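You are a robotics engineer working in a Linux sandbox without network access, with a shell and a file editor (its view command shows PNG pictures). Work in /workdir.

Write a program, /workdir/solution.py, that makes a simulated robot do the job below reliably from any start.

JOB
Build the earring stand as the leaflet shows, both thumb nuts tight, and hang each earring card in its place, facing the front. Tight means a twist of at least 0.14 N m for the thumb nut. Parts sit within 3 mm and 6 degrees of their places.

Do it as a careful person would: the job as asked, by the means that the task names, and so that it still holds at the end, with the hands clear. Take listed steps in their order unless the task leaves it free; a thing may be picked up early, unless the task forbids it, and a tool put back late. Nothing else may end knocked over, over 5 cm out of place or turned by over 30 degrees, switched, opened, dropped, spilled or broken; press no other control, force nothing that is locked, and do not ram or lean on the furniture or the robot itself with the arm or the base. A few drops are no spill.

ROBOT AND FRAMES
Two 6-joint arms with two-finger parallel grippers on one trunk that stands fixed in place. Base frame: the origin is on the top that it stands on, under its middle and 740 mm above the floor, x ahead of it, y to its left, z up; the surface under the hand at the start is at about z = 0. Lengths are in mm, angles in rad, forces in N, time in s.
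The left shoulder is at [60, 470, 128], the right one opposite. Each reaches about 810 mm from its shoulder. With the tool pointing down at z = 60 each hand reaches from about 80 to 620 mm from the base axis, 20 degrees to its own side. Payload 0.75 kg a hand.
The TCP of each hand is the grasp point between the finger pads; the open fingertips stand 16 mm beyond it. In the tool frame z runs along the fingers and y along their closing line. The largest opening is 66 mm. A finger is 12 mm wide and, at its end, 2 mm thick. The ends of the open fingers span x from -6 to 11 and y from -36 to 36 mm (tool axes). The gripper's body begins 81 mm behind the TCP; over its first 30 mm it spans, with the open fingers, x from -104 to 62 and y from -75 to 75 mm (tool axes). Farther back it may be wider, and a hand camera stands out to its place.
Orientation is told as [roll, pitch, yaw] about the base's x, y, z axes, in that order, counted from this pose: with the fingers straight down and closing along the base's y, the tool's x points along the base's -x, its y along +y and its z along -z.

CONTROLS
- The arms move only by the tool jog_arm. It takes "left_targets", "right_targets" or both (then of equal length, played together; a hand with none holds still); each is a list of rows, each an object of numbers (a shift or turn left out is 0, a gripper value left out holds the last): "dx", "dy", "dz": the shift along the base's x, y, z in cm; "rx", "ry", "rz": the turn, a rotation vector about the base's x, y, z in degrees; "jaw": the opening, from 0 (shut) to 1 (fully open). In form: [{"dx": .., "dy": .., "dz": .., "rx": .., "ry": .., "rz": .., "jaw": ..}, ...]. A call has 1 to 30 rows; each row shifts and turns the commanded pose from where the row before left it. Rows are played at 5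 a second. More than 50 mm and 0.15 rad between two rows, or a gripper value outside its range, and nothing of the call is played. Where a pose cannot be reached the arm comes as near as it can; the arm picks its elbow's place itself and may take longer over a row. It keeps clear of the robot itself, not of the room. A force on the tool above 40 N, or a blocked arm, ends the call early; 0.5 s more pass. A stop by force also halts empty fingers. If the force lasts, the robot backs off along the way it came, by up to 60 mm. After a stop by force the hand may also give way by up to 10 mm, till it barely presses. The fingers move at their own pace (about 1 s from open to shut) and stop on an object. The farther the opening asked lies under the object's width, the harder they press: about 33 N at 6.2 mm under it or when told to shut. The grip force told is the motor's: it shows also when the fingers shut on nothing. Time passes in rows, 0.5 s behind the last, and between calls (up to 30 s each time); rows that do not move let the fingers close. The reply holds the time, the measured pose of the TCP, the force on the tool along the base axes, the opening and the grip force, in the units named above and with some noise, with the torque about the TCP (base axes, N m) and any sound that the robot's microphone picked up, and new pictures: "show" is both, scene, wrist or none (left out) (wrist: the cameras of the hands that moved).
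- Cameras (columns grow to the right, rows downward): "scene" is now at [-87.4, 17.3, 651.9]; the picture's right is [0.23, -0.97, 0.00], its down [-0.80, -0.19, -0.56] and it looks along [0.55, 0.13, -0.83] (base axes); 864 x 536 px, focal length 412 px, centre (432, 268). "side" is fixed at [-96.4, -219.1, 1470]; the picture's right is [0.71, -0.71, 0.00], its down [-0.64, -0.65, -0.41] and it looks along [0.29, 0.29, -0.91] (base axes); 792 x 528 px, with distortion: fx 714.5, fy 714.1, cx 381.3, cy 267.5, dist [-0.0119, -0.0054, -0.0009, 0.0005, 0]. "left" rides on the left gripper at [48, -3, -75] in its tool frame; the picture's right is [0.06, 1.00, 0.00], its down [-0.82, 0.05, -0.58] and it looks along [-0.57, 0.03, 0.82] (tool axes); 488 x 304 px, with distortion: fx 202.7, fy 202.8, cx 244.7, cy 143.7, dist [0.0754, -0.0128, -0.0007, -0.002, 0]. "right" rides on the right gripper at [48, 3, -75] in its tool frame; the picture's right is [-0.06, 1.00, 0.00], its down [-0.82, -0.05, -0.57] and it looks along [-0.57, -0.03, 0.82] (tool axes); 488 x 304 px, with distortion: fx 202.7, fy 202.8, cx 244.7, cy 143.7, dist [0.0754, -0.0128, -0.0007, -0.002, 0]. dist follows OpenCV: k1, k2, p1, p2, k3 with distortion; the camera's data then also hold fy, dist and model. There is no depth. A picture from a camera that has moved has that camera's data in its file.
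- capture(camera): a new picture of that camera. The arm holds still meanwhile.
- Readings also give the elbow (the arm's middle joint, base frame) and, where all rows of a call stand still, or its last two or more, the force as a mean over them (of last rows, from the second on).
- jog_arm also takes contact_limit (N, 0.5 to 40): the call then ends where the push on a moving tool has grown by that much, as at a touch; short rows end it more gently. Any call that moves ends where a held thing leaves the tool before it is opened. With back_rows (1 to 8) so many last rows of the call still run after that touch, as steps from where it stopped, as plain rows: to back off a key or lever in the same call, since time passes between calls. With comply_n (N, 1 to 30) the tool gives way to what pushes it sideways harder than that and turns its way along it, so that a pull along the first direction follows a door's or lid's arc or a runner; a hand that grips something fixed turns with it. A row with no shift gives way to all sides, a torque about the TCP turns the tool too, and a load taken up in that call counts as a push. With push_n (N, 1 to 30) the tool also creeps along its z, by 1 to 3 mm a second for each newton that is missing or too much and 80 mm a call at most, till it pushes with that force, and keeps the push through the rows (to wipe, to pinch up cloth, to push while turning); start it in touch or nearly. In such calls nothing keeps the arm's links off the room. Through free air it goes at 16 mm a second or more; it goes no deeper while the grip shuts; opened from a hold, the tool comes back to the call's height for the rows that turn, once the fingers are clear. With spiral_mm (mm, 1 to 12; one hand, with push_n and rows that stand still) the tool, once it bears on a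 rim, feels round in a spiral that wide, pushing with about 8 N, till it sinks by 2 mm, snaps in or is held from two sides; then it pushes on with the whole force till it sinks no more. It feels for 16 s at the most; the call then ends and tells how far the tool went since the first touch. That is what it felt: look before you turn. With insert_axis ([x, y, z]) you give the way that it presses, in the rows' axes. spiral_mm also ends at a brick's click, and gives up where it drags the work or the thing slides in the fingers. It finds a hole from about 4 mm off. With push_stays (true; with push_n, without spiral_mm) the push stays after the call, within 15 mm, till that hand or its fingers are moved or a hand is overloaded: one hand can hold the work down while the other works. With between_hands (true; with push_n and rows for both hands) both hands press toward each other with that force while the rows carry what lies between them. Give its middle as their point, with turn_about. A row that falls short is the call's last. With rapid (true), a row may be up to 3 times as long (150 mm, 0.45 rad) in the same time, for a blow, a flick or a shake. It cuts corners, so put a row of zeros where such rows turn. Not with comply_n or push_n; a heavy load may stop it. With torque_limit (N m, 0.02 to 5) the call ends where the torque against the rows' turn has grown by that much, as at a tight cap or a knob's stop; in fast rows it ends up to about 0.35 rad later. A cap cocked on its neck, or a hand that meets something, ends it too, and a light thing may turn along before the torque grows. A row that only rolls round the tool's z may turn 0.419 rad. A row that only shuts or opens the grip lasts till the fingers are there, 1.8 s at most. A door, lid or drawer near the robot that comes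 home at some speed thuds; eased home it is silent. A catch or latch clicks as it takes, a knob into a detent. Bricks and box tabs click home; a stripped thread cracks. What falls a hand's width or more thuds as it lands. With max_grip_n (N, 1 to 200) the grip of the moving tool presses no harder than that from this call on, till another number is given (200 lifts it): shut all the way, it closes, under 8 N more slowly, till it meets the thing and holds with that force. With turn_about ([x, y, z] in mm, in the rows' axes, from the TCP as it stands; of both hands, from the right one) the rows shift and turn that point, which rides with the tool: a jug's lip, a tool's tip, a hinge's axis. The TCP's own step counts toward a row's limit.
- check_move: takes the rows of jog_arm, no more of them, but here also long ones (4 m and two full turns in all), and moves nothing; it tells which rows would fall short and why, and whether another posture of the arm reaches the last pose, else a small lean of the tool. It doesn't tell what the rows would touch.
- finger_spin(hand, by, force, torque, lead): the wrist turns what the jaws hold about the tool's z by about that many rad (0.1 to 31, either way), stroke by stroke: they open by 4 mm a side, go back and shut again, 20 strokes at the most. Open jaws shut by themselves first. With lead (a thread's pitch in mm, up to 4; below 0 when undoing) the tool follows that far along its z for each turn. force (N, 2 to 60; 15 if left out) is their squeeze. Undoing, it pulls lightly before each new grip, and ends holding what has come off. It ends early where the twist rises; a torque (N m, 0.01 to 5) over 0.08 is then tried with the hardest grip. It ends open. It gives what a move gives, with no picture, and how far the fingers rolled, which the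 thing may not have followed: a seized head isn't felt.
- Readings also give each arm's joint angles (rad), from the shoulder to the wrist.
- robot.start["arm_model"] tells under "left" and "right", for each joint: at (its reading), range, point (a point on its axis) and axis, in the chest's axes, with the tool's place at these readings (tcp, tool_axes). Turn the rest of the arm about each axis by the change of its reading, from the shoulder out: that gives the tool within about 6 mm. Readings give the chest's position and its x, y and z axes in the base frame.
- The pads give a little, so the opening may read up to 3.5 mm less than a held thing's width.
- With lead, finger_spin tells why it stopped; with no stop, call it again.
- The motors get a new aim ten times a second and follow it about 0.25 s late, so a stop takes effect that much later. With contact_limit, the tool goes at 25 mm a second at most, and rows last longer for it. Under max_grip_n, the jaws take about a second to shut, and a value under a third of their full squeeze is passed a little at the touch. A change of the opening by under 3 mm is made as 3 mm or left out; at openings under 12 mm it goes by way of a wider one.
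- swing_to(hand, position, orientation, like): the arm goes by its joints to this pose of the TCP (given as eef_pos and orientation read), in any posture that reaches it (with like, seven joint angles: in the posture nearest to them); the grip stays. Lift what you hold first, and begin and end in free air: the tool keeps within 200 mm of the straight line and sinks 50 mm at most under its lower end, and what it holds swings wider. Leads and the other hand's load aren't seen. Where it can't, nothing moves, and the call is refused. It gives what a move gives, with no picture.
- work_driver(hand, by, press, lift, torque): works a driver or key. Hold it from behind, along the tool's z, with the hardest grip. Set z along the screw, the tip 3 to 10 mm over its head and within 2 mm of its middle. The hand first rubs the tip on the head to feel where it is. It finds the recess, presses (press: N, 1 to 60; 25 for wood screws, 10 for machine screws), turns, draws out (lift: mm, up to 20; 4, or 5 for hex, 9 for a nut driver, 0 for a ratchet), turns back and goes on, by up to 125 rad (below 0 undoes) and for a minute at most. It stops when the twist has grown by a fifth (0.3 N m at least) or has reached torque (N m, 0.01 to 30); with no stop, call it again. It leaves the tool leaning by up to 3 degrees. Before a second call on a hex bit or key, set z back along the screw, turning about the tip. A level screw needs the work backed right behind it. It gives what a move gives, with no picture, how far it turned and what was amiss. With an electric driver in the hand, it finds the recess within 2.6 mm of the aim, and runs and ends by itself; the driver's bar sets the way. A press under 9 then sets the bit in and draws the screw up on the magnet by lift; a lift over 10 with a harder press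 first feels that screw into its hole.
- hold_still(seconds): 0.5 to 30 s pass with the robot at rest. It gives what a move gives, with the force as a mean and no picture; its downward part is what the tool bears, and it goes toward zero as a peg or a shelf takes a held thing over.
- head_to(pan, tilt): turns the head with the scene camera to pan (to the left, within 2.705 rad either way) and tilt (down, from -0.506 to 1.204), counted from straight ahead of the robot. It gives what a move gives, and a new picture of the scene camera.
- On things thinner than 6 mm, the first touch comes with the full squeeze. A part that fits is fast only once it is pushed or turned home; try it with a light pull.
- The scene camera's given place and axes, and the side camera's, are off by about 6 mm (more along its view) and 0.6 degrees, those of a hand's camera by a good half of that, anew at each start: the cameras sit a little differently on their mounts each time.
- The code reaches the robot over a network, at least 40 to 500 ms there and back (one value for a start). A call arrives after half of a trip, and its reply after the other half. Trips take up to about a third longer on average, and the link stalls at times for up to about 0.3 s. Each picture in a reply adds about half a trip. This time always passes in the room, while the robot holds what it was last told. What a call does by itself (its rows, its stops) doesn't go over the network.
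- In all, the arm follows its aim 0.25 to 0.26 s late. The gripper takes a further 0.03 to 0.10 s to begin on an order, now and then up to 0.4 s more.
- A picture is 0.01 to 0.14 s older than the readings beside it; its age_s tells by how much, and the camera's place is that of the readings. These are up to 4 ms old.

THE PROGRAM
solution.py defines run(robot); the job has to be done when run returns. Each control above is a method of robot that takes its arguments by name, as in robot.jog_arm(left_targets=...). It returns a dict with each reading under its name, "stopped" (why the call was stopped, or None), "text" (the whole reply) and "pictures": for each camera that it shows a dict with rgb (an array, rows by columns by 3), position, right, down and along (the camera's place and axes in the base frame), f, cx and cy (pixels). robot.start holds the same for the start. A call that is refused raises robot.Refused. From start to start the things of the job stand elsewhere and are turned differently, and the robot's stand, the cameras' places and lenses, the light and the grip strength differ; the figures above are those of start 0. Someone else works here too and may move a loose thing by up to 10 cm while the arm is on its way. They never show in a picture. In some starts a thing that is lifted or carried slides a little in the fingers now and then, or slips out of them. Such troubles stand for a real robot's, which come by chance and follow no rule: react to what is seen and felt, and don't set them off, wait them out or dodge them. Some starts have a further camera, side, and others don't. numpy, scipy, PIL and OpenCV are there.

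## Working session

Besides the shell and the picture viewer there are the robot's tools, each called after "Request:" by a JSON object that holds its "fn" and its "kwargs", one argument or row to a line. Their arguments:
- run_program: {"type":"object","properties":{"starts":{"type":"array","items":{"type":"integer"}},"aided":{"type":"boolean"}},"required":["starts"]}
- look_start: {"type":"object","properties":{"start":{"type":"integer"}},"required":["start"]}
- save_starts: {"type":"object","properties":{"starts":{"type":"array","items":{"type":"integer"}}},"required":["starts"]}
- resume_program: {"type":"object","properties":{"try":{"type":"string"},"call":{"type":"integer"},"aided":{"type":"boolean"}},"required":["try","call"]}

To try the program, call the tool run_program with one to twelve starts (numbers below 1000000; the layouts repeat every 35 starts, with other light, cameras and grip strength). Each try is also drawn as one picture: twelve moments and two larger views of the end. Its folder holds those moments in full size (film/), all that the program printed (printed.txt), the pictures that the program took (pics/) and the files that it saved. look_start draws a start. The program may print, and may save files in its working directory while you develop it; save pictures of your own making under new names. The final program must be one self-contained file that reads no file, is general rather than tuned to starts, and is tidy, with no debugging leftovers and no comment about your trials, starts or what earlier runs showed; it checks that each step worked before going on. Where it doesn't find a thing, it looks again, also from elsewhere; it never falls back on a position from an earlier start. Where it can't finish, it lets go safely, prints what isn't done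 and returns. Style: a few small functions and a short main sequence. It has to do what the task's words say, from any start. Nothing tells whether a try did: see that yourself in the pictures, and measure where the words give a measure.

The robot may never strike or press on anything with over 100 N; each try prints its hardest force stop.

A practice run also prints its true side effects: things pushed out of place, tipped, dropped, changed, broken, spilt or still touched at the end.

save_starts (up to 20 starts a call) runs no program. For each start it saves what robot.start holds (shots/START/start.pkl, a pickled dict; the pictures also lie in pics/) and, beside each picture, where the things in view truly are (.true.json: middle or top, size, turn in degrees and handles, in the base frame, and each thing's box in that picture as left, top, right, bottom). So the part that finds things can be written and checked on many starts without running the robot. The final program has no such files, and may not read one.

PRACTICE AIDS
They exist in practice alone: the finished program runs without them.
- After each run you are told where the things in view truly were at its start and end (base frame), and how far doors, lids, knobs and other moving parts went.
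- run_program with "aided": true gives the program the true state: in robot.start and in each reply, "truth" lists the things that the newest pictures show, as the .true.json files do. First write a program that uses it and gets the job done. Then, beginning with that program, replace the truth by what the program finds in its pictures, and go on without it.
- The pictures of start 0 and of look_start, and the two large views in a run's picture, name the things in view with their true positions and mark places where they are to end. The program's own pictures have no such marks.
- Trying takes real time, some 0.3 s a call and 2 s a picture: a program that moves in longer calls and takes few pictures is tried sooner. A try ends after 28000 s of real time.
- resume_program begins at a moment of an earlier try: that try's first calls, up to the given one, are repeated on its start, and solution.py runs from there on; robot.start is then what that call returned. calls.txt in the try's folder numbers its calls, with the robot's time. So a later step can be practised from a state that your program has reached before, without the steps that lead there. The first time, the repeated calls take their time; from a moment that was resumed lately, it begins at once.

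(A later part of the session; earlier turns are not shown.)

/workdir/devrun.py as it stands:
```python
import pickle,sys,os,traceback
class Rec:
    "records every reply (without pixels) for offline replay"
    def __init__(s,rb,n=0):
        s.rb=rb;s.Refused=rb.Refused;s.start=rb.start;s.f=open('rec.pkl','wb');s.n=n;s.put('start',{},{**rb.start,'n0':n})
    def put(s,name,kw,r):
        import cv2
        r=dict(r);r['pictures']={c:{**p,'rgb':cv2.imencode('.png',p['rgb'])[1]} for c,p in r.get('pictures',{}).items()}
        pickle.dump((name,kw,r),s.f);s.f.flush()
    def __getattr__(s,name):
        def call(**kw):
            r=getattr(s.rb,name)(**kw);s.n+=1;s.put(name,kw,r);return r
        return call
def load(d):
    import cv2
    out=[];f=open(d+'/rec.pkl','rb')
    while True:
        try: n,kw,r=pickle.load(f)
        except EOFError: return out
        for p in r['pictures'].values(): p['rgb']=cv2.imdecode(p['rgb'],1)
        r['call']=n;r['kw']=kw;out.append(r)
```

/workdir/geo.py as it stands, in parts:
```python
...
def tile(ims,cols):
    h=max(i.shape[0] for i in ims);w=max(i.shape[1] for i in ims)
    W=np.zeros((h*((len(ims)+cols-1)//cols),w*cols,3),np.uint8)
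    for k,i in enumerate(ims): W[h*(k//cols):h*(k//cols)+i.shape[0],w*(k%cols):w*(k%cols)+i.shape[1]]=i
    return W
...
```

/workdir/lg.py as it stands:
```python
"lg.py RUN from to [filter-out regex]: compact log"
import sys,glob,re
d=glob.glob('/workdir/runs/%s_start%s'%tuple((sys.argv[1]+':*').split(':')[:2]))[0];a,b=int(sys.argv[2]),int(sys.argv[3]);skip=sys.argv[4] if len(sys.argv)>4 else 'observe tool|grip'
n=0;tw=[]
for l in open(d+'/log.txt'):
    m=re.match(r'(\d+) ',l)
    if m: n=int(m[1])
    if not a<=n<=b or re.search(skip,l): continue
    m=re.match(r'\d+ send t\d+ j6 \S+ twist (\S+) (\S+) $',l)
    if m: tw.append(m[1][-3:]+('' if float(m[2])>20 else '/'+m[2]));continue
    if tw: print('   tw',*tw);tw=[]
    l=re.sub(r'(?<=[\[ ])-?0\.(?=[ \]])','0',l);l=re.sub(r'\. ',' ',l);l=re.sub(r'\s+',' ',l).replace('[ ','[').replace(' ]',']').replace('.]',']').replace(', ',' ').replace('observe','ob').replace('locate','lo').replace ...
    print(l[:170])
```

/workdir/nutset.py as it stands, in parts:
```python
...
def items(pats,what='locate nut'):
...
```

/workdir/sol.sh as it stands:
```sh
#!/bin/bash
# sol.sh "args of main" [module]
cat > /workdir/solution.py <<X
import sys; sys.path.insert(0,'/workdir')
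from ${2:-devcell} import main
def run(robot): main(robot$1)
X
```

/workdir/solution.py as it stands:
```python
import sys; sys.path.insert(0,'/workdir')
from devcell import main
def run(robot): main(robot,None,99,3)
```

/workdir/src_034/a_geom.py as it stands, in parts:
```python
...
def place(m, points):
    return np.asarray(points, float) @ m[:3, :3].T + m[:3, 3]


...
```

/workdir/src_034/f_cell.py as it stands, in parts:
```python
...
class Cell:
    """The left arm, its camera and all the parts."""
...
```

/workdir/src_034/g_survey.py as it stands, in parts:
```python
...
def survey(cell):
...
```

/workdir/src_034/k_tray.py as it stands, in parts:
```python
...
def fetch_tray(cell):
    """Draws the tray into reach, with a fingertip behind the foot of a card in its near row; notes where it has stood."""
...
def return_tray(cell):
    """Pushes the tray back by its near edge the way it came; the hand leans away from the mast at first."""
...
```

```bash
cd /workdir; grep STEP runs/035_start31/log.txt | tr '\n' ';'; echo; n=$(grep "STEP 9" runs/035_start31/log.txt | cut -d' ' -f1); python3 lg.py 035:31 $n $((n+28))
```

```text
9 STEP 0 fit_side;24 STEP 1 fit_side;40 STEP 2 fit_nut;183 STEP 3 fit_nut;321 STEP 4 fit_bar;343 STEP 5 fit_bar;364 STEP 6 fit_bar;385 STEP 7 fit_bar;407 STEP 8 fetch_tray;416 STEP 9 fit_card;458 STEP 10 fit_card;476 STEP 11 fit_card;492 STEP 12 straighten_row;511 STEP 13 fit_card;545 STEP 14 fit_card;561 STEP 15 fit_card;575 STEP 16 straighten_row;594 STEP 17 fit_card;609 STEP 18 fit_card;625 STEP 19 fit_card;701 STEP 20 straighten_row;720 STEP 21 return_tray;720 STEP 22 inspect;
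416 ob tray 0.44 [-12.5 2.7 1.8] [-1.1 -0.1 -5.8] 
416 ob tray 0.43 [-12.7 2.8 1.8] [-1.1 -0.1 -5.9] 
416 ob tray 0.44 [-13 3.1 1.8] [-1.2 -0.3 -5.8] 
416 STEP 9 fit_card 
417 t810 r6 [175 47 84] err [1 -0.6 -0.7] [0.1 0 0.3] F [0.4 0.0 0.2] w 25.5 
418 ob tray 0.39 [1.4 -3.4 0.2] [-0.2 0.1 0.7] 
418 ob tray 0.38 [1.4 -3.4 0] [-0.1 0 0.7] 
418 ob tray 0.40 [1.6 -3.5 -0.1] [0.1 0.1 0.8] 
418 lo black tray True 0.46/60 [0.4 0 0 0.2 0 0.2] 
419 t811 r2 [174 47 72] err [0.3 -1.1 -2] [0.1 0.2 -0.2] F [-0.4 -2.4 0.1] w 25.5 
420 t812 r1 [175 48 72] err [0.5 -0.6 -1.5] [0 0.1 0.4] F [1.5 -2.8 -0.6] w 25.5 
421 t814 r2 [175 47 64] err [0.7 -0.7 -0.2] [-0.2 0 0] F [1.3 0.7 1.4] w 25.5 
423 t817 r5 [175 47 79] err [0 -0.9 -2.4] [0.3 -0.1 -0.2] F [0.6 0.0 -1.5] w 7.0 
424 t821 r16 [424 248 182] err [1.4 -11.2 9.2] [-1.5 -1.8 -0.9] F [2.1 -6.9 11.3] w 7.3 
425 ob stand 0.68 [0.9 -0.9 -0.5] [-0.1 0.3 0.1] 
425 lo black tool True 0.27/28 [1 -0.1 2.9 -1.7 6.5 0.5] 
426 t824 r4 [423 247 178] err [-3.1 -14.7 13.7] [-1.6 -2.1 -1.5] F [1.6 -6.2 9.7] w 7.3 
427 t825 r3 [423 247 173] err [-3.1 -15 8.8] [-1.4 -1.4 -1.9] F [3.0 -6.3 10.6] w 7.3 
428 t827 r3 [425 253 168] err [-1.5 -8.8 4.1] [-0.7 -0.7 -1.1] F [3.0 -5.8 8.3] w 7.3 
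429 TRUE base moved [5 6 4] 
429 t829 r8 [427 250 156] err [-2.9 -11.7 5.7] [-1.1 -0.4 -1.4] F [1.2 -7.3 6.7] w 7.3 
430 t831 r4 [420 261 170] err [-0.9 -0.5 -0.9] [0 0.2 0] F [2.0 -0.4 0.4] w 7.3 
431 ob stand 0.33 [0 0 0] [0 0 0] 
431 ob stand 0.38 [0 0 0] [0 0 0] 
431 ob stand 0.37 [0 0 0] [0 0 0] 
Trying again: the stand is not where it was 
432 t833 r5 [421 261 199] err [0.3 0.3 -1.3] [0.4 0.3 -0.1] F [1.0 0.3 -1.8] w 7.3 
433 t838 r17 [199 645 270] err [1.7 1.5 -1.8] [-0.3 0.3 0.1] F [0.2 -1.1 -1.3] w 7.3 
435 t850 r18 [420 269 173] err [0.5 -2.5 2.5] [-0.4 -0.3 0] F [0.8 -1.4 6.7] w 7.3 
436 ob stand 0.57 [2.3 -3.6 0] [-0.1 0 0.2] 
436 ob stand 0.57 [2.3 -3.6 0] [-0.1 0 0.2] 
436 ob stand 0.57 [2.2 -3.6 0.1] [0 0 0.2] 
436 lo black tool True 0.40/41 [3.1 1 -7.8 -0.1 22.6 0.1] 
437 t854 r6 [418 280 172] err [-5.4 -2.8 3.2] [-0.3 0.6 -0.6] F [-4.1 0.7 5.4] w 7.5 
438 t855 r1 [421 282 167] err [-2.9 -1.1 -1.7] [0 0.4 -0.4] F [-6.2 1.1 6.1] w 7.5 
439 t856 r1 [423 283 167] err [-0.4 -0.3 -1.8] [0 0.6 0.1] F [-7.0 0.4 3.1] w 7.5 
440 TRUE base moved [3 1 -1] 
440 t858 r6 [424 284 157] err [-3 0.3 2.7] [-0.3 0.6 0.1] F [-6.5 1.3 7.4] w 7.5 
441 send t859 j6 -86 twist 0.03 12.5 heard: thud 
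442 t861 r5 [424 299 172] err [1.8 1.3 -0.6] [-0.2 -0.1 0.2] F [-0.2 0.1 -1.7] w 12.5 
443 ob stand 0.21 [0 0 0] [0 0 0] 
443 ob stand 0.64 [1.5 -12.4 -0.8] [-0.1 0.1 3.2] 
443 lo black stand False 0.24/70 [0 0 0 0 0 0] 
Trying again: the black card is not on its rail 
444 t863 r5 [425 300 200] err [0.6 1.5 -1.7] [0.1 0 -0.4] F [0.4 0.4 -2.2] w 12.5 
```

```bash
cd /workdir; cat ov.py | head -30; python3 ov.py 035:31 418 425 431 436 c=2 s=1; sed -n 418,426p runs/035_start31/calls.txt | cut -c1-200; ls runs/035_start31 | head -50 | tr '\n' ' '
```

```text
"ov.py RUN [calls...] : hand pictures with the program's belief drawn over them"
from dev import *
from devrun import load
d=glob.glob('runs/%s_start%s'%tuple((sys.argv[1]+':*').split(':')[:2]))[0];args=[a for a in sys.argv[2:] if '=' not in a];opt=dict(a.split('=') for a in sys.argv[2:] if '=' in a)
S={};f=open(d+'/states.pkl','rb')
while True:
    try: s=pickle.load(f);S[s[0]]=s
    except EOFError: break
L=load(d);n0=L[0].get('n0',0)
SH={'base':BASE,'rack':RACK,'tray':TRAY,'side':SIDE,'rail':RAIL,'sign':SIGN,'nut':NUT,**CARDS}
ims=[];s=int(opt.get('s',2));crop=eval(opt.get('crop','None'))
for n in ([int(a) for a in args] or sorted(S)):
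    r=L[n-n0]
    if n in S and 'left' in r['pictures']:
        _,cam,tool_,w,parts=S[n];v=View(r['pictures']['left']);v.pose=cam;B=[(SH[k],inv(cam)@m) for k,fr,m in parts if k in SH]
        d_=v.draw(B+[(fingers(w),inv(cam)@tool_)])
        im=cv2.resize(np.clip(v.rgb*float(opt.get('g',1.2)),0,255).astype(np.uint8),None,fx=s,fy=s,interpolation=cv2.INTER_CUBIC)
        for (sh,m),(k,fr,_) in zip(B,[p for p in parts if p[0] in SH]):
            if opt.get('raw'): break
            for u in v.pixels(place(m,v.edge_points(sh,m,d_,step=3 if s<4 else 1.5)[0])):
                x,y=np.rint((u+.5)*s-.5).astype(int)
                if 0<=x<im.shape[1]-1 and 0<=y<im.shape[0]-1: im[y:y+1+(s>2),x:x+1+(s>2)]=(255,0,255) if fr=='tool' else (0,255,255)
        im=im[::-1,::-1]
    elif not r['pictures']: continue
    else:
        k=list(r['pictures'])[0];im=r['pictures'][k]['rgb'];im=cv2.resize(im if k=='scene' else im[::-1,::-1],None,fx=s,fy=s,interpolation=cv2.INTER_CUBIC)
    if crop: im=im[crop[1]*s:crop[3]*s,crop[0]*s:crop[2]*s]
    im=im.copy();cv2.putText(im,str(n),(3,20),0,.7,(255,0,0),2);ims.append(im)
save(tile(ims,int(opt.get('c',2))))
418 809.7 s capture
419 811.4 s jog_arm
420 812.4 s jog_arm
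421 813.7 s jog_arm
422 815.2 s jog_arm
423 817.1 s jog_arm
424 821.2 s jog_arm
425 821.4 s capture
426 823.7 s jog_arm
calls.txt cp_0.pkl cp_1.pkl cp_10.pkl cp_11.pkl cp_12.pkl cp_13.pkl cp_14.pkl cp_15.pkl cp_16.pkl cp_17.pkl cp_18.pkl cp_19.pkl cp_2.pkl cp_20.pkl cp_21.pkl cp_22.pkl cp_3.pkl cp_4.pkl cp_5.pkl cp_6.pkl cp_7.pkl cp_8.pkl cp_9.pkl film film.png log.txt pics printed.txt rec.pkl solution.py states.pkl 
```

View /workdir/v/a.png

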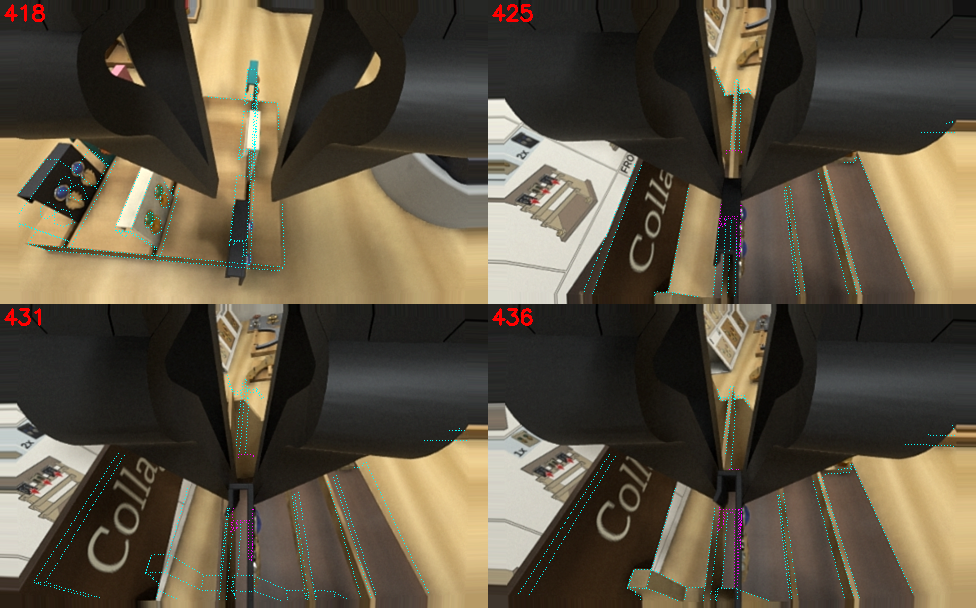

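```bash
cd /workdir; cat nutset.py; cat > trayerr.py <<'X'
"trayerr.py RUN: belief of tray cards against the truth, picture by picture"
from dev import *
from devrun import load
def states(d):
    S={};f=open(d+'/states.pkl','rb')
    while True:
        try: s=pickle.load(f);S[s[0]]=s
        except EOFError: return S
for d in sorted(glob.glob('runs/%s_*'%sys.argv[1])):
    L=load(d);S=states(d);out=[]
    for l in open(d+'/log.txt'):
        w=l.split()
        if len(w)>3 and w[1]=='observe' and w[2]=='tray': out.append((int(w[0]),float(w[3])))
    last={};[last.__setitem__(n,max(s,last.get(n,0))) for n,s in out];txt=[]
    for n,s in last.items():
        if n<300 or n+0 not in S: continue
        k=n if any(('%d   locate'%n) in l for l in open(d+'/log.txt')) else min([j for j in S if j>n] or [n])
        T=np.array([t['centre'] for t in L[n].get('truth',[]) if t['name']=='earring card'])
        parts=S[k][4];tr=[m for a,f,m in parts if a=='tray'][0]
        C=[place(m,(0,0,-23.4)) for a,f,m in parts if f=='tray' and a in CARDS]
        if not C or not len(T): continue
        e=np.median([(T[norm(T-c,axis=1).argmin()]-c)@tr[:3,:3] for c in C],0)
        txt.append('%d:%.2f(%.0f,%.0f)'%(n,s,e[0],e[1]))
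    print(d[5:],*txt)
X
python3 trayerr.py 035; python3 trayerr.py 031 | head -8
```

```text
from dev import *
from devrun import load
import re
SH={'base':BASE,'rack':RACK,'tray':TRAY,'side':SIDE,'rail':RAIL,'sign':SIGN,'nut':NUT,'leaflet':LEAFLET,**CARDS}
def states(d):
    S={};f=open(d+'/states.pkl','rb')
    while True:
        try: s=pickle.load(f);S[s[0]]=s
        except EOFError: return S
def items(pats,what='locate nut'):
    for pat in pats:
      for d in sorted(glob.glob('/workdir/runs/'+pat)):
        if not os.path.exists(d+'/states.pkl'): continue
        S=states(d);L=load(d);n0=L[0].get('n0',0)
        for l in open(d+'/log.txt'):
            if re.search(what,l):
                n=int(l.split()[0])
                if n in S and 'left' in L[n-n0]['pictures']:
                    _,cam,tool_,w,parts=S[n];v=View(L[n-n0]['pictures']['left']);v.pose=cam
                    yield d.split('/')[-1],n,l,v,tool_,w,parts
if __name__=='__main__':
    ims=[]
    for d,n,l,v,t,w,parts in items(sys.argv[1:]):
        fr=l.split()[3]
        m=min([m for k,f,m in parts if k=='nut' and f==fr],key=lambda m:norm(m[:3,3]-t[:3,3]))
        u=v.pixels(place(inv(v.pose)@m,(0,0,12))).astype(int)
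        im=cv2.getRectSubPix(v.rgb,(90,90),tuple(u.astype(float).tolist()));im=cv2.resize(im[::-1,::-1],None,fx=2,fy=2,interpolation=cv2.INTER_CUBIC)
        cv2.putText(im,'%s %d %s'%(d[1:3]+d[9:],n,l.split()[5][:4]),(2,12),0,.45,(255,0,0),1);ims.append(im)
    save(tile(ims,8));print(len(ims))
035_start13 390:0.58(4,-6) 405:0.61(3,-5) 421:0.61(2,-6) 458:0.67(2,-6) 472:0.63(3,-6) 486:0.66(2,-6) 518:0.70(2,-6) 532:0.68(1,-7) 546:0.69(2,-8)
035_start28 424:0.60(-0,177) 430:0.61(-4,-8) 432:0.55(-4,-8) 446:0.62(-3,-8) 463:0.60(-3,-8) 501:0.65(-2,-8) 519:0.74(-3,-7) 535:0.75(-2,-7) 570:0.71(-2,-7) 587:0.77(-3,-7) 605:0.72(0,-8)
035_start29
035_start30 414:0.52(14,103) 420:0.42(3,3) 422:0.37(-3,-6) 427:0.36(-3,-6) 432:0.36(5,-5) 438:0.47(5,-5) 466:0.42(3,-6) 501:0.41(3,-7) 528:0.41(3,-5) 553:0.52(2,-6)
035_start31 409:0.55(-42,142) 416:0.44(0,7) 418:0.40(0,7) 460:0.52(-0,4) 478:0.40(-2,4) 513:0.48(-0,4) 547:0.51(-2,7) 563:0.59(-1,6) 596:0.63(-1,5) 611:0.63(-1,5) 628:0.71(-15,4)
035_start32 412:0.54(5,203) 419:0.46(3,-2) 421:0.43(3,-2) 473:0.48(4,-2) 481:0.08(5,-5) 487:0.38(1,1) 492:0.39(1,1) 524:0.43(3,-1) 534:0.42(3,-2) 544:0.47(16,-4) 556:0.47(2,4) 570:0.48(1,-3) 602:0.52(-4,-1) 627:0.58(13,-2) 646:0.35(-80,53) 651:0.53(-80,53) 660:0.51(-80,53)
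035_start33 409:0.53(-43,190) 415:0.48(1,6) 417:0.47(1,6) 430:0.49(2,1) 446:0.40(0,0) 453:0.47(0,0) 497:0.42(2,-3) 512:0.52(0,0) 526:0.61(1,-1) 562:0.66(1,-1) 577:0.65(0,-2) 591:0.69(0,0)
035_start34 428:0.59(21,-1) 434:0.47(4,0) 436:0.39(-2,-1) 443:0.41(-2,-1) 456:0.55(1,-4) 472:0.58(2,-4) 507:0.60(2,-6) 518:0.52(3,-5) 545:0.68(3,-5) 579:0.74(2,-6) 595:0.67(1,-6) 611:0.72(3,-5)
035_start7 322:0.65(1,1) 373:0.66(2,2) 388:0.65(2,2) 401:0.61(2,2) 434:0.58(2,3) 465:0.63(2,3) 479:0.71(1,2)
035_start9 401:0.57(8,196) 407:0.67(3,1) 409:0.60(3,1) 422:0.55(3,2) 435:0.64(2,2) 471:0.68(2,2) 486:0.69(2,1) 499:0.65(2,2) 535:0.71(2,1) 549:0.72(1,1) 562:0.72(2,2)
031_start1 475:0.51(13,176) 482:0.41(-2,-5) 484:0.50(-2,-5) 498:0.48(-2,-9) 514:0.47(-2,-9) 529:0.51(-3,-12) 547:0.53(-2,-12) 560:0.54(-2,-11) 574:0.51(-1,-11) 589:0.56(-1,-11) 604:0.56(1,-10)
031_start10 406:0.56(-7,172) 414:0.55(4,-2) 416:0.54(4,-2) 429:0.51(4,-1) 443:0.47(2,-3) 459:0.54(3,-4) 473:0.62(3,-4) 487:0.61(4,-5) 501:0.54(3,-3) 517:0.69(3,-3) 533:0.67(3,-2)
031_start11 388:0.55(-10,188) 396:0.62(2,-5) 398:0.63(2,-5) 413:0.52(2,-6) 427:0.53(1,-9) 442:0.63(1,-11) 455:0.65(2,-7) 468:0.63(1,-9) 484:0.63(2,-9) 499:0.76(1,-10) 516:0.78(1,-12)
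031_start14 408:0.55(-21,189) 414:0.68(5,-7) 416:0.70(5,-7) 429:0.66(5,-7) 443:0.70(4,-7) 457:0.57(4,-6) 473:0.65(4,-6) 486:0.66(5,-6) 499:0.61(4,-6) 513:0.57(4,-7) 529:0.69(5,-6) 546:0.72(4,-7)
031_start15 381:0.56(-9,156) 389:0.69(2,-1) 391:0.73(2,-1) 405:0.64(2,-1) 419:0.71(1,0) 436:0.72(1,-1) 452:0.69(2,-1) 465:0.65(2,-1) 481:0.60(1,1) 497:0.74(2,-1) 510:0.79(2,-2)
031_start2 427:0.58(-0,178) 433:0.73(4,1) 435:0.76(4,1) 449:0.70(4,1) 462:0.71(4,2) 479:0.73(4,3) 494:0.70(4,2) 507:0.68(4,1) 523:0.61(4,3) 539:0.75(3,2) 556:0.79(2,1)
031_start3 432:0.56(24,173) 438:0.49(3,13) 440:0.56(3,13) 453:0.51(3,8) 467:0.50(3,9) 483:0.51(2,5) 500:0.60(3,15) 514:0.49(2,7) 527:0.54(4,12) 540:0.61(2,7) 553:0.55(3,6)
031_start4
```

```bash
cd /workdir; python3 ov.py 035:31 416 418 c=1 s=3 crop=0,100,488,304 g=1.3; cp v/a.png v/b.png; python3 ov.py 035:30 420 422 438 c=1 s=3 crop=0,120,488,304 g=1.3
```

```text
(no output)
```

View /workdir/v/b.png

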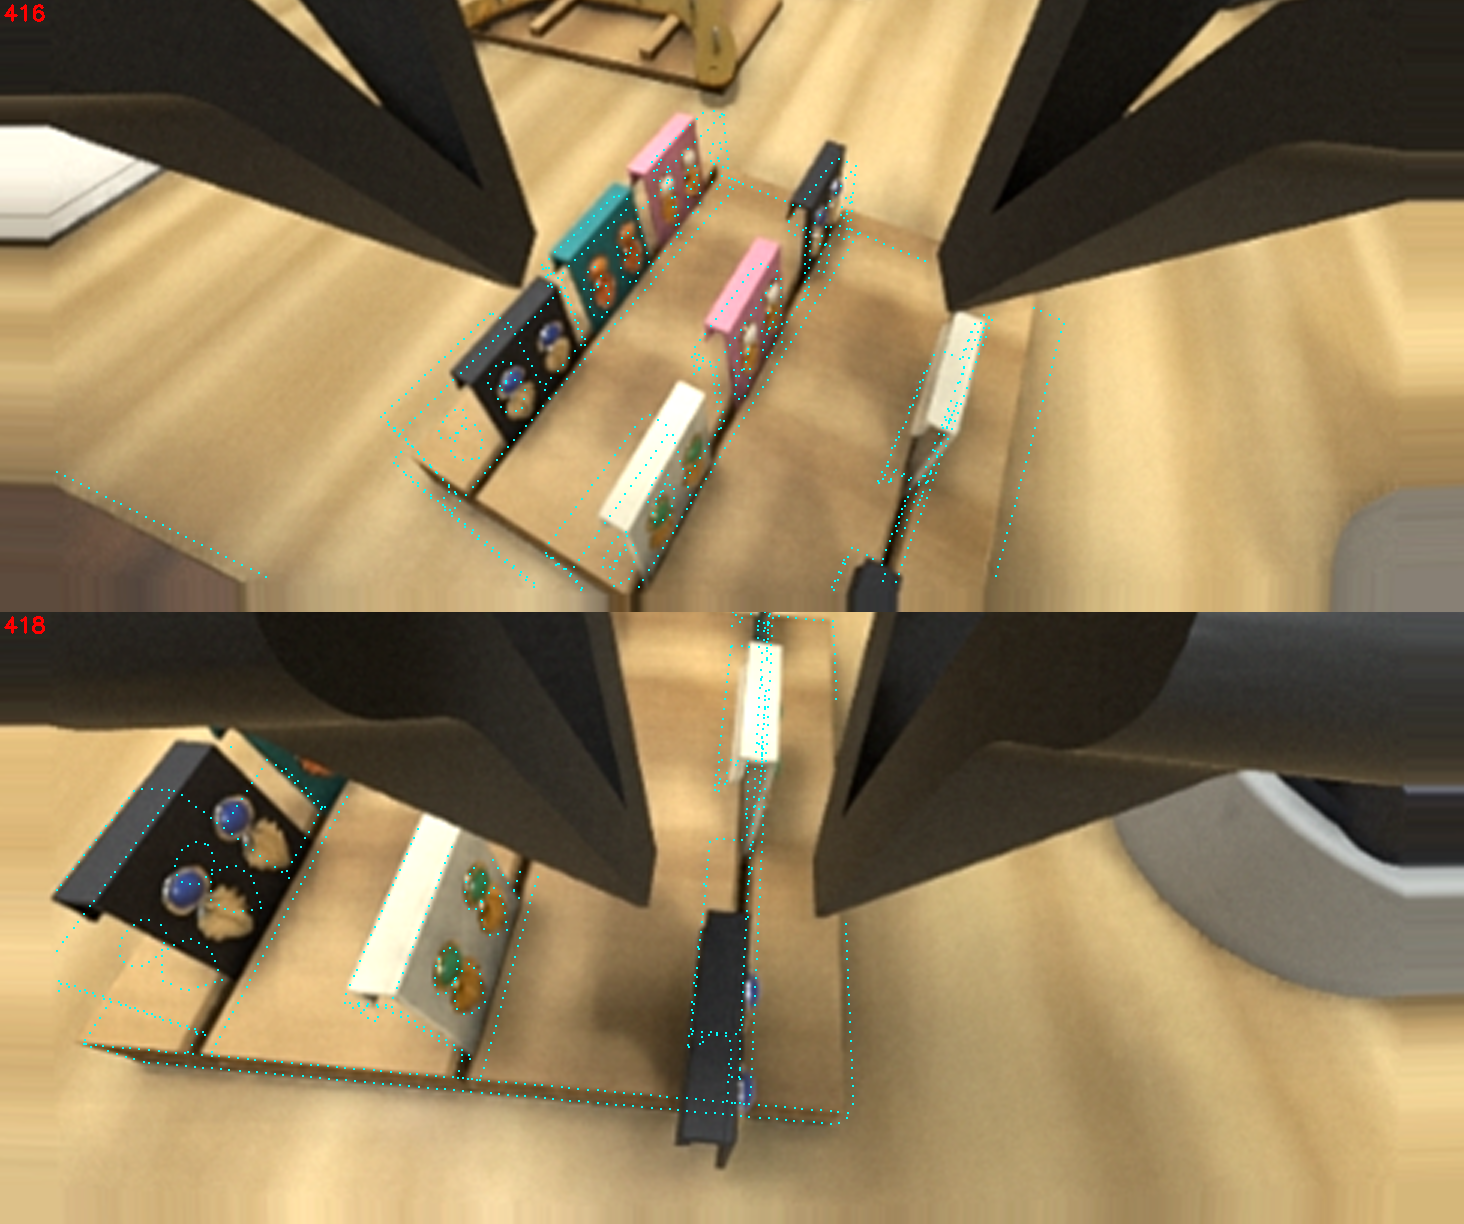

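View /workdir/v/a.png

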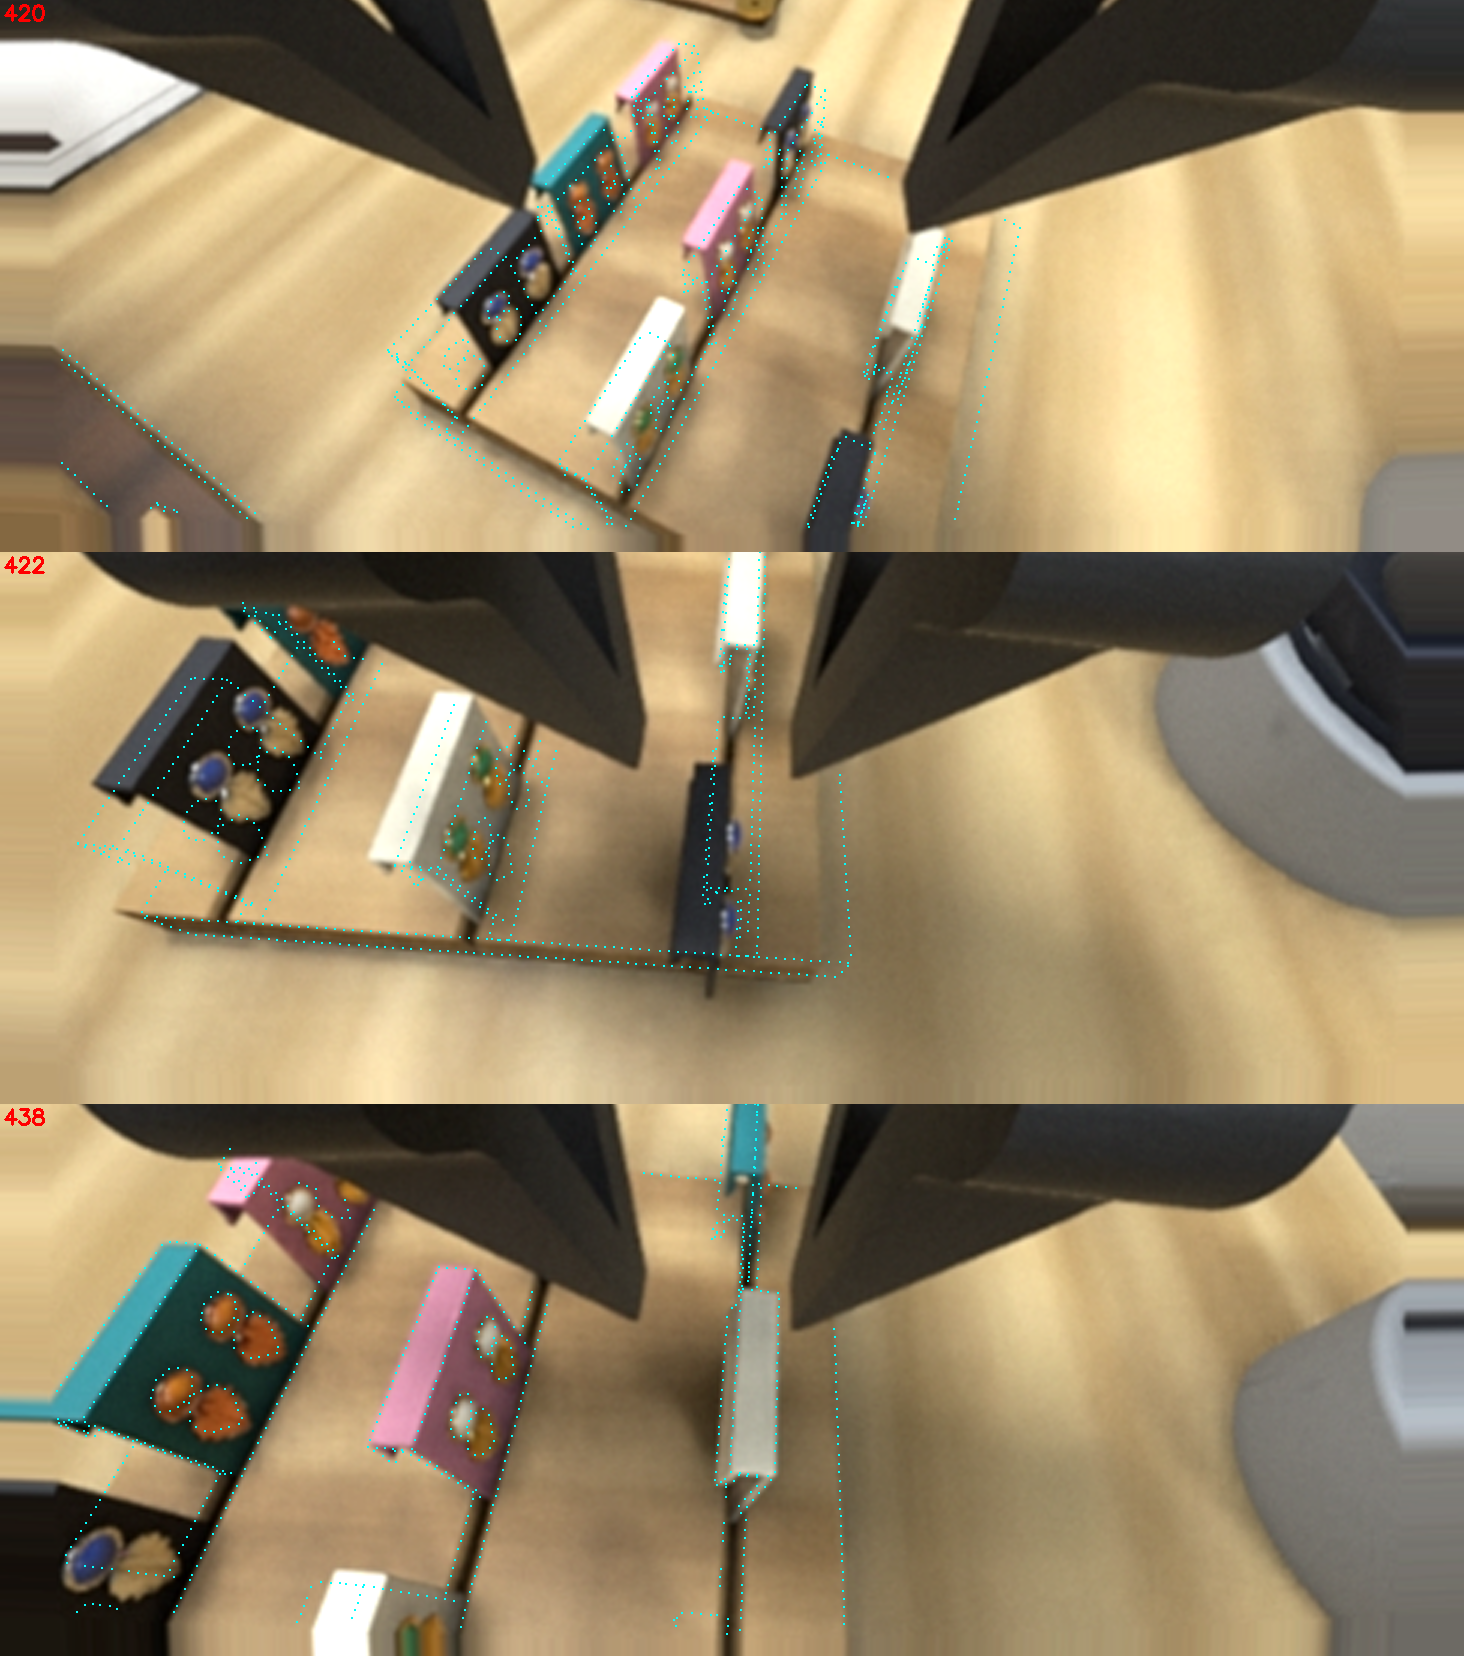

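```bash
cd /workdir; cat > t33.py <<'X'
from dev import *
from devrun import load
for d in sorted(glob.glob('runs/03[15]_*')):
    n0=[int(l.split()[0]) for l in open(d+'/log.txt') if 'STEP 8' in l];n1=[int(l.split()[0]) for l in open(d+'/log.txt') if 'STEP 9' in l]
    if not n1: continue
    L=load(d);cards=lambda r:[t for t in r.get('truth') or [] if t['name']=='earring card']
    def slots(T):
        a=np.radians(np.median([t['yaw'] for t in T]));R=np.array([[np.cos(a),-np.sin(a)],[np.sin(a),np.cos(a)]])
        P=np.array([t['centre'][:2] for t in T])@R;return P-np.median(P,0),np.degrees(a)
    A,a=slots(cards(L[0]));T=cards(L[n1[0]])
    if len(T)<9: print(d[5:],len(T));continue
    B,b=slots(T);o=np.lexsort((A[:,0].round(-1),(A[:,1]/56).round()))
    print(d[5:],'turn %.0f'%(b-a),(B-A)[o,0].round().astype(int),[t['tilt'] for t in np.array(T)[o]])
X
python3 t33.py; python3 lg.py 035:31 407 416
```

```text
031_start1 turn 0 [-1  1  0 -1  0 -1 -1 -1 -2] [0, 3, 0, 1, 4, 0, 0, 3, 2]
031_start10 turn 0 [-1  1  1  0  0  0  1  1  0] [0, 2, 0, 4, 4, 4, 3, 4, 0]
031_start11 turn 0 [0 0 0 0 0 0 1 0 0] [2, 3, 0, 1, 4, 0, 4, 0, 4]
031_start14 turn 0 [0 1 1 1 0 0 1 0 0] [4, 4, 4, 4, 4, 4, 4, 4, 4]
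031_start15 turn -1 [ 2  1  2  1  0  1  0  0 -1] [4, 3, 4, 4, 4, 3, 4, 3, 4]
031_start2 turn 1 [-2 -1 -1  0  0  0  0  0  0] [3, 4, 4, 4, 0, 3, 4, 4, 4]
031_start3 turn 0 [-1  1  0  0  0  0  0  0 -1] [2, 4, 0, 0, 4, 1, 3, 3, 0]
031_start5 turn 35 [-3  0  3  0  1  0  3  0 -3] [4, 4, 0, 4, 4, 4, 4, 4, 4]
031_start7 turn 10 [-2  1  2  0  0  0  2  0 -2] [0, 4, 3, 0, 4, 0, 4, 4, 1]
031_start8 turn 29 [-3  0  3 -1  1  0  2  0 -5] [0, 4, 0, 4, 4, 0, 0, 4, 4]
031_start9 turn 0 [-2  0  1 -1  0  0  1 -1 -2] [1, 4, 0, 4, 4, 0, 4, 4, 4]
035_start13 turn 0 [0 0 0 0 0 0 0 0 0] [2, 2, 2, 2, 2, 2, 2, 2, 2]
035_start28 turn 0 [-1  0  2  1  0  1  2  1  1] [0, 4, 4, 4, 4, 0, 4, 4, 4]
035_start30 turn -4 [-8  2 13  2  0 -1 11  0 -9] [0, 4, 0, 0, 4, 0, 0, 4, 0]
035_start31 turn -5 [-14   0  13   2   0  -2  12   0 -12] [0, 4, 0, 0, 4, 0, 0, 4, 4]
035_start32 turn -3 [-14   1  13   1   0  -2  11   0 -13] [4, 4, 0, 0, 4, 0, 4, 4, 0]
035_start33 turn -6 [-4 -2  0  0  0 -1  3  0 -2] [3, 4, 0, 0, 4, 0, 3, 4, 0]
035_start34 turn -3 [-2  0  3  1  0  0  3  0 -4] [0, 4, 0, 0, 4, 4, 0, 4, 3]
035_start7 turn -2 [0 0 0 0 0 0 0 0 0] [4, 4, 4, 4, 4, 4, 4, 4, 4]
035_start9 turn -5 [ 0  0  0 -1  0  0  0 -1 -1] [4, 4, 4, 4, 4, 4, 4, 2, 4]
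407 ob stand 0.83 [-0.7 0.5 0.7] [-0.2 -0.1 -0.3] 
407 lo sign stand True 0.91/160 [0.2 -0.2 0 -0.5 0 -0.1] 
407 STEP 8 fetch_tray 
408 t792 r16 [361 -43 92] err [-0.8 -0.3 6.1] [-0.5 -0.4 0] F [1.2 -1.5 0.7] w 27.6 
409 ob tray 0.55 [0.6 1.5 0.3] [-1 0.1 0.1] 
409 ob tray 0.55 [0.6 1.5 0.3] [-1.1 0.2 0] 
409 ob tray 0.55 [0.6 1.5 0.4] [-1.1 0.2 0] 
410 t794 r2 [360 -42 72] err [-0.4 0.2 -6.4] [0.3 0.2 0.1] F [3.5 -4.7 0.9] w 27.6 
411 t795 r1 [361 -43 78] err [0.7 -0.7 -0.5] [0 -0.3 -0.1] F [1.5 -3.9 -0.2] w 27.6 
412 t797 r5 [360 -42 38] err [-0.3 -0.4 1.7] [-0.2 -0.2 0.1] F [0.3 0.4 0.8] w 27.6 
413 t802 r21 [156 12 36] err [8.8 -0.4 -1.5] [0.3 -0.3 0.9] F [3.3 -3.3 -1.2] w 28.1 
414 t804 r7 [169 8 79] err [-0.1 -1.9 -2.6] [0.6 0.2 -0.4] F [0.4 0.3 -0.6] w 27.6 
415 t807 r6 [212 38 141] err [0.5 0 -1.5] [0.1 -0.1 0] F [1.3 -2.7 0.3] w 65.5 
416 ob tray 0.44 [-12.5 2.7 1.8] [-1.1 -0.1 -5.8] 
416 ob tray 0.43 [-12.7 2.8 1.8] [-1.1 -0.1 -5.9] 
416 ob tray 0.44 [-13 3.1 1.8] [-1.2 -0.3 -5.8] 
416 STEP 9 fit_card 
```

```bash
cd /workdir; cat > exp_pull.py <<'X'
from devcell import *
SP={}
_go=Cell.go
def go(c,*t,speed=15,**k): return _go(c,*t,speed=SP['v'] if speed==12 else speed,**k)
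Cell.go=go
def slots(c):
    r=c.robot.head_to(pan=.35,tilt=.98);T=[t for t in r['truth'] if t['name']=='earring card']
    a=np.radians(np.median([t['yaw'] for t in T]));R=np.array([[np.cos(a),-np.sin(a)],[np.sin(a),np.cos(a)]])
    P=np.array([t['centre'][:2] for t in T])@R;P=P-np.median(P,0);o=np.lexsort((P[:,0],(P[:,1]/56).round()))
    return (P[o,0]-np.tile([-56,0,56],3)[:len(P)]).round().astype(int).tolist()
def main(robot,speeds):
    c=Cell(Rec(robot));survey(c)
    for v in speeds:
        SP['v']=v
        try:
            fetch_tray(c);print(v,'pull',slots(c));return_tray(c);print(v,'push',slots(c))
        except Trouble as e: print(v,e,slots(c));break
X
./sol.sh ",(30,5,12)" exp_pull
```

```text
(no output)
```

Request:
{"fn": "run_program", "kwargs": {
  "starts": [30,31,32],
  "aided": true
}}

```text
start 30: the program ran to its end; ended at 84 s after 41 calls; force stops 0; side effects: none; picture: runs/036_start30/film.png
truly, at the start (base frame, mm): earring stand base middle [416.0, 218.0, 18.0], turned -93.0 degrees; stepped side middle [321.0, 522.0, 84.0], turned -87.0 degrees; stepped side middle [323.0, 482.0, 84.0], turned -87.0 degrees; card rail middle [320.0, 368.0, 32.0], turned 3.0 degrees; card rail middle [319.0, 394.0, 32.0], turned 3.0 degrees; card rail middle [317.0, 420.0, 32.0], turned 3.0 degrees; stall sign middle [316.0, 446.0, 45.0], turned 3.0 degrees; earring card middle [403.0, -10.0, 31.0], turned -87.0 degrees; earring card middle [344.0, 44.0, 31.0], turned -87.0 degrees; earring card middle [461.0, -63.0, 31.0], turned -87.0 degrees; earring card middle [350.0, -68.0, 31.0], turned -87.0 degrees; earring card middle [400.0, 46.0, 31.0], turned -87.0 degrees; earring card middle [459.0, -7.0, 31.0],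 turned -87.0 degrees; earring card middle [406.0, -66.0, 31.0], turned -87.0 degrees; earring card middle [347.0, -12.0, 31.0], turned -87.0 degrees; earring card middle [456.0, 49.0, 31.0], turned -87.0 degrees
truly, at the end (base frame, mm): earring stand base middle [416.0, 218.0, 18.0], turned -93.0 degrees; stepped side middle [321.0, 522.0, 84.0], turned -87.0 degrees; stepped side middle [323.0, 482.0, 84.0], turned -87.0 degrees; card rail middle [320.0, 368.0, 32.0], turned 3.0 degrees; card rail middle [319.0, 394.0, 32.0], turned 3.0 degrees; card rail middle [317.0, 420.0, 32.0], turned 3.0 degrees; stall sign middle [316.0, 446.0, 45.0], turned 3.0 degrees; earring card middle [375.0, -11.0, 31.0], turned -94.0 degrees; earring card middle [323.0, 49.0, 31.0], turned -94.0 degrees; earring card middle [427.0, -70.0, 31.0], turned -94.0 degrees; earring card middle [315.0, -64.0, 31.0], turned -94.0 degrees; earring card middle [379.0, 44.0, 31.0], turned -94.0 degrees; earring card middle [431.0, -15.0, 31.0], turned -94.0 degrees; earring card middle [371.0, -67.0, 31.0], turned -94.0 degrees; earring card middle [316.0, -7.0, 31.0], turned -94.0 degrees; earring card middle [434.0, 40.0, 31.0], turned -94.0 degrees
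30 pull [0, 0, 0, 0, 0, 0, 0, 0, -1]
30 push [1, 0, 0, 0, 0, 0, 0, 0, 0]
5 pull [0, 0, 1, 1, 0, 0, 1, 0, -1]
5 push [0, 0, 1, 1, 0, 0, 1, 0, -1]
12 pull [0, 0, 1, 1, 0, 0, 1, 0, -1]
12 push [0, 0, 1, 1, 0, 0, 1, 0, -1]

start 31: the program ran to its end; ended at 96 s after 39 calls; force stops 0; side effects: none; picture: runs/036_start31/film.png
truly, at the start (base frame, mm): earring stand base middle [389.0, 212.0, 18.0], turned -91.0 degrees; stepped side middle [311.0, 512.0, 84.0], turned -90.0 degrees; stepped side middle [311.0, 472.0, 84.0], turned -90.0 degrees; card rail middle [302.0, 358.0, 32.0], turned 0.0 degrees; card rail middle [302.0, 384.0, 32.0], turned 0.0 degrees; card rail middle [302.0, 410.0, 32.0], turned 0.0 degrees; stall sign middle [302.0, 436.0, 45.0], turned 0.0 degrees; earring card middle [420.0, -42.0, 31.0], turned -91.0 degrees; earring card middle [364.0, 15.0, 31.0], turned -91.0 degrees; earring card middle [475.0, -99.0, 31.0], turned -91.0 degrees; earring card middle [363.0, -97.0, 31.0], turned -91.0 degrees; earring card middle [420.0, 14.0, 31.0], turned -91.0 degrees; earring card middle [476.0, -43.0, 31.0], turned -91.0 degrees; earring card middle [419.0, -98.0, 31.0], turned -91.0 degrees; earring card middle [364.0, -41.0, 31.0], turned -91.0 degrees; earring card middle [476.0, 13.0, 31.0], turned -91.0 degrees
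truly, at the end (base frame, mm): earring stand base middle [389.0, 212.0, 18.0], turned -91.0 degrees; stepped side middle [311.0, 512.0, 84.0], turned -90.0 degrees; stepped side middle [311.0, 472.0, 84.0], turned -90.0 degrees; card rail middle [302.0, 358.0, 32.0], turned 0.0 degrees; card rail middle [302.0, 384.0, 32.0], turned 0.0 degrees; card rail middle [302.0, 410.0, 32.0], turned 0.0 degrees; stall sign middle [302.0, 436.0, 45.0], turned 0.0 degrees; earring card middle [326.0, -16.0, 31.0], turned -100.0 degrees; earring card middle [280.0, 55.0, 31.0], turned -100.0 degrees; earring card middle [373.0, -74.0, 31.0], turned -100.0 degrees; earring card middle [259.0, -67.0, 31.0], turned -100.0 degrees; earring card middle [335.0, 38.0, 31.0], turned -100.0 degrees; earring card middle [381.0, -24.0, 31.0], turned -100.0 degrees; earring card middle [315.0, -71.0, 31.0], turned -100.0 degrees; earring card middle [270.0, -7.0, 31.0], turned -100.0 degrees; earring card middle [388.0, 25.0, 31.0], turned -101.0 degrees
30 pull [-2, 0, 2, 2, 1, 1, 4, 0, -2]
30 push [-1, 1, 1, 0, 0, 1, 1, -2, -2]
5 the tray is not where it was [-6, 1, 6, 1, 0, 0, 5, -2, -7]

start 32: the program ran to its end; ended at 149 s after 65 calls; force stops 0; side effects: none; picture: runs/036_start32/film.png
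truly, at the start (base frame, mm): earring stand base middle [363.0, 191.0, 18.0], turned -99.0 degrees; stepped side middle [367.0, 510.0, 84.0], turned -93.0 degrees; stepped side middle [365.0, 470.0, 84.0], turned -93.0 degrees; card rail middle [350.0, 357.0, 32.0], turned -3.0 degrees; card rail middle [352.0, 383.0, 32.0], turned -3.0 degrees; card rail middle [353.0, 409.0, 32.0], turned -3.0 degrees; stall sign middle [355.0, 435.0, 45.0], turned -3.0 degrees; earring card middle [442.0, -37.0, 31.0], turned -91.0 degrees; earring card middle [388.0, 21.0, 31.0], turned -91.0 degrees; earring card middle [497.0, -94.0, 31.0], turned -91.0 degrees; earring card middle [385.0, -91.0, 31.0], turned -91.0 degrees; earring card middle [444.0, 19.0, 31.0], turned -91.0 degrees; earring card middle [498.0, -38.0, 31.0], turned -91.0 degrees; earring card middle [441.0, -93.0, 31.0], turned -91.0 degrees; earring card middle [386.0, -35.0, 31.0], turned -91.0 degrees; earring card middle [500.0, 18.0, 31.0], turned -91.0 degrees
truly, at the end (base frame, mm): earring stand base middle [363.0, 191.0, 18.0], turned -99.0 degrees; stepped side middle [367.0, 510.0, 84.0], turned -93.0 degrees; stepped side middle [365.0, 470.0, 84.0], turned -93.0 degrees; card rail middle [350.0, 357.0, 32.0], turned -3.0 degrees; card rail middle [352.0, 383.0, 32.0], turned -3.0 degrees; card rail middle [353.0, 409.0, 32.0], turned -3.0 degrees; stall sign middle [355.0, 435.0, 45.0], turned -3.0 degrees; earring card middle [412.0, -51.0, 31.0], turned -105.0 degrees; earring card middle [376.0, 20.0, 31.0], turned -105.0 degrees; earring card middle [454.0, -118.0, 31.0], turned -105.0 degrees; earring card middle [344.0, -94.0, 31.0], turned -105.0 degrees; earring card middle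 [429.0, 1.0, 31.0], turned -105.0 degrees; earring card middle [468.0, -66.0, 31.0], turned -105.0 degrees; earring card middle [399.0, -107.0, 31.0], turned -105.0 degrees; earring card middle [359.0, -36.0, 31.0], turned -105.0 degrees; earring card middle [483.0, -15.0, 31.0], turned -105.0 degrees
30 pull [-1, 0, 0, 0, 0, 0, 1, 0, 0]
30 push [-1, -1, -1, 0, 0, 1, -1, 0, 1]
5 pull [-2, 0, 2, 1, 0, 1, 1, 0, -3]
5 push [-1, 0, 1, 0, 0, 1, 0, -1, -1]
12 pull [-4, -1, 4, 1, 0, 0, 3, 0, -3]
12 push [-3, -1, 3, 1, 0, 1, 3, 0, -2]
```

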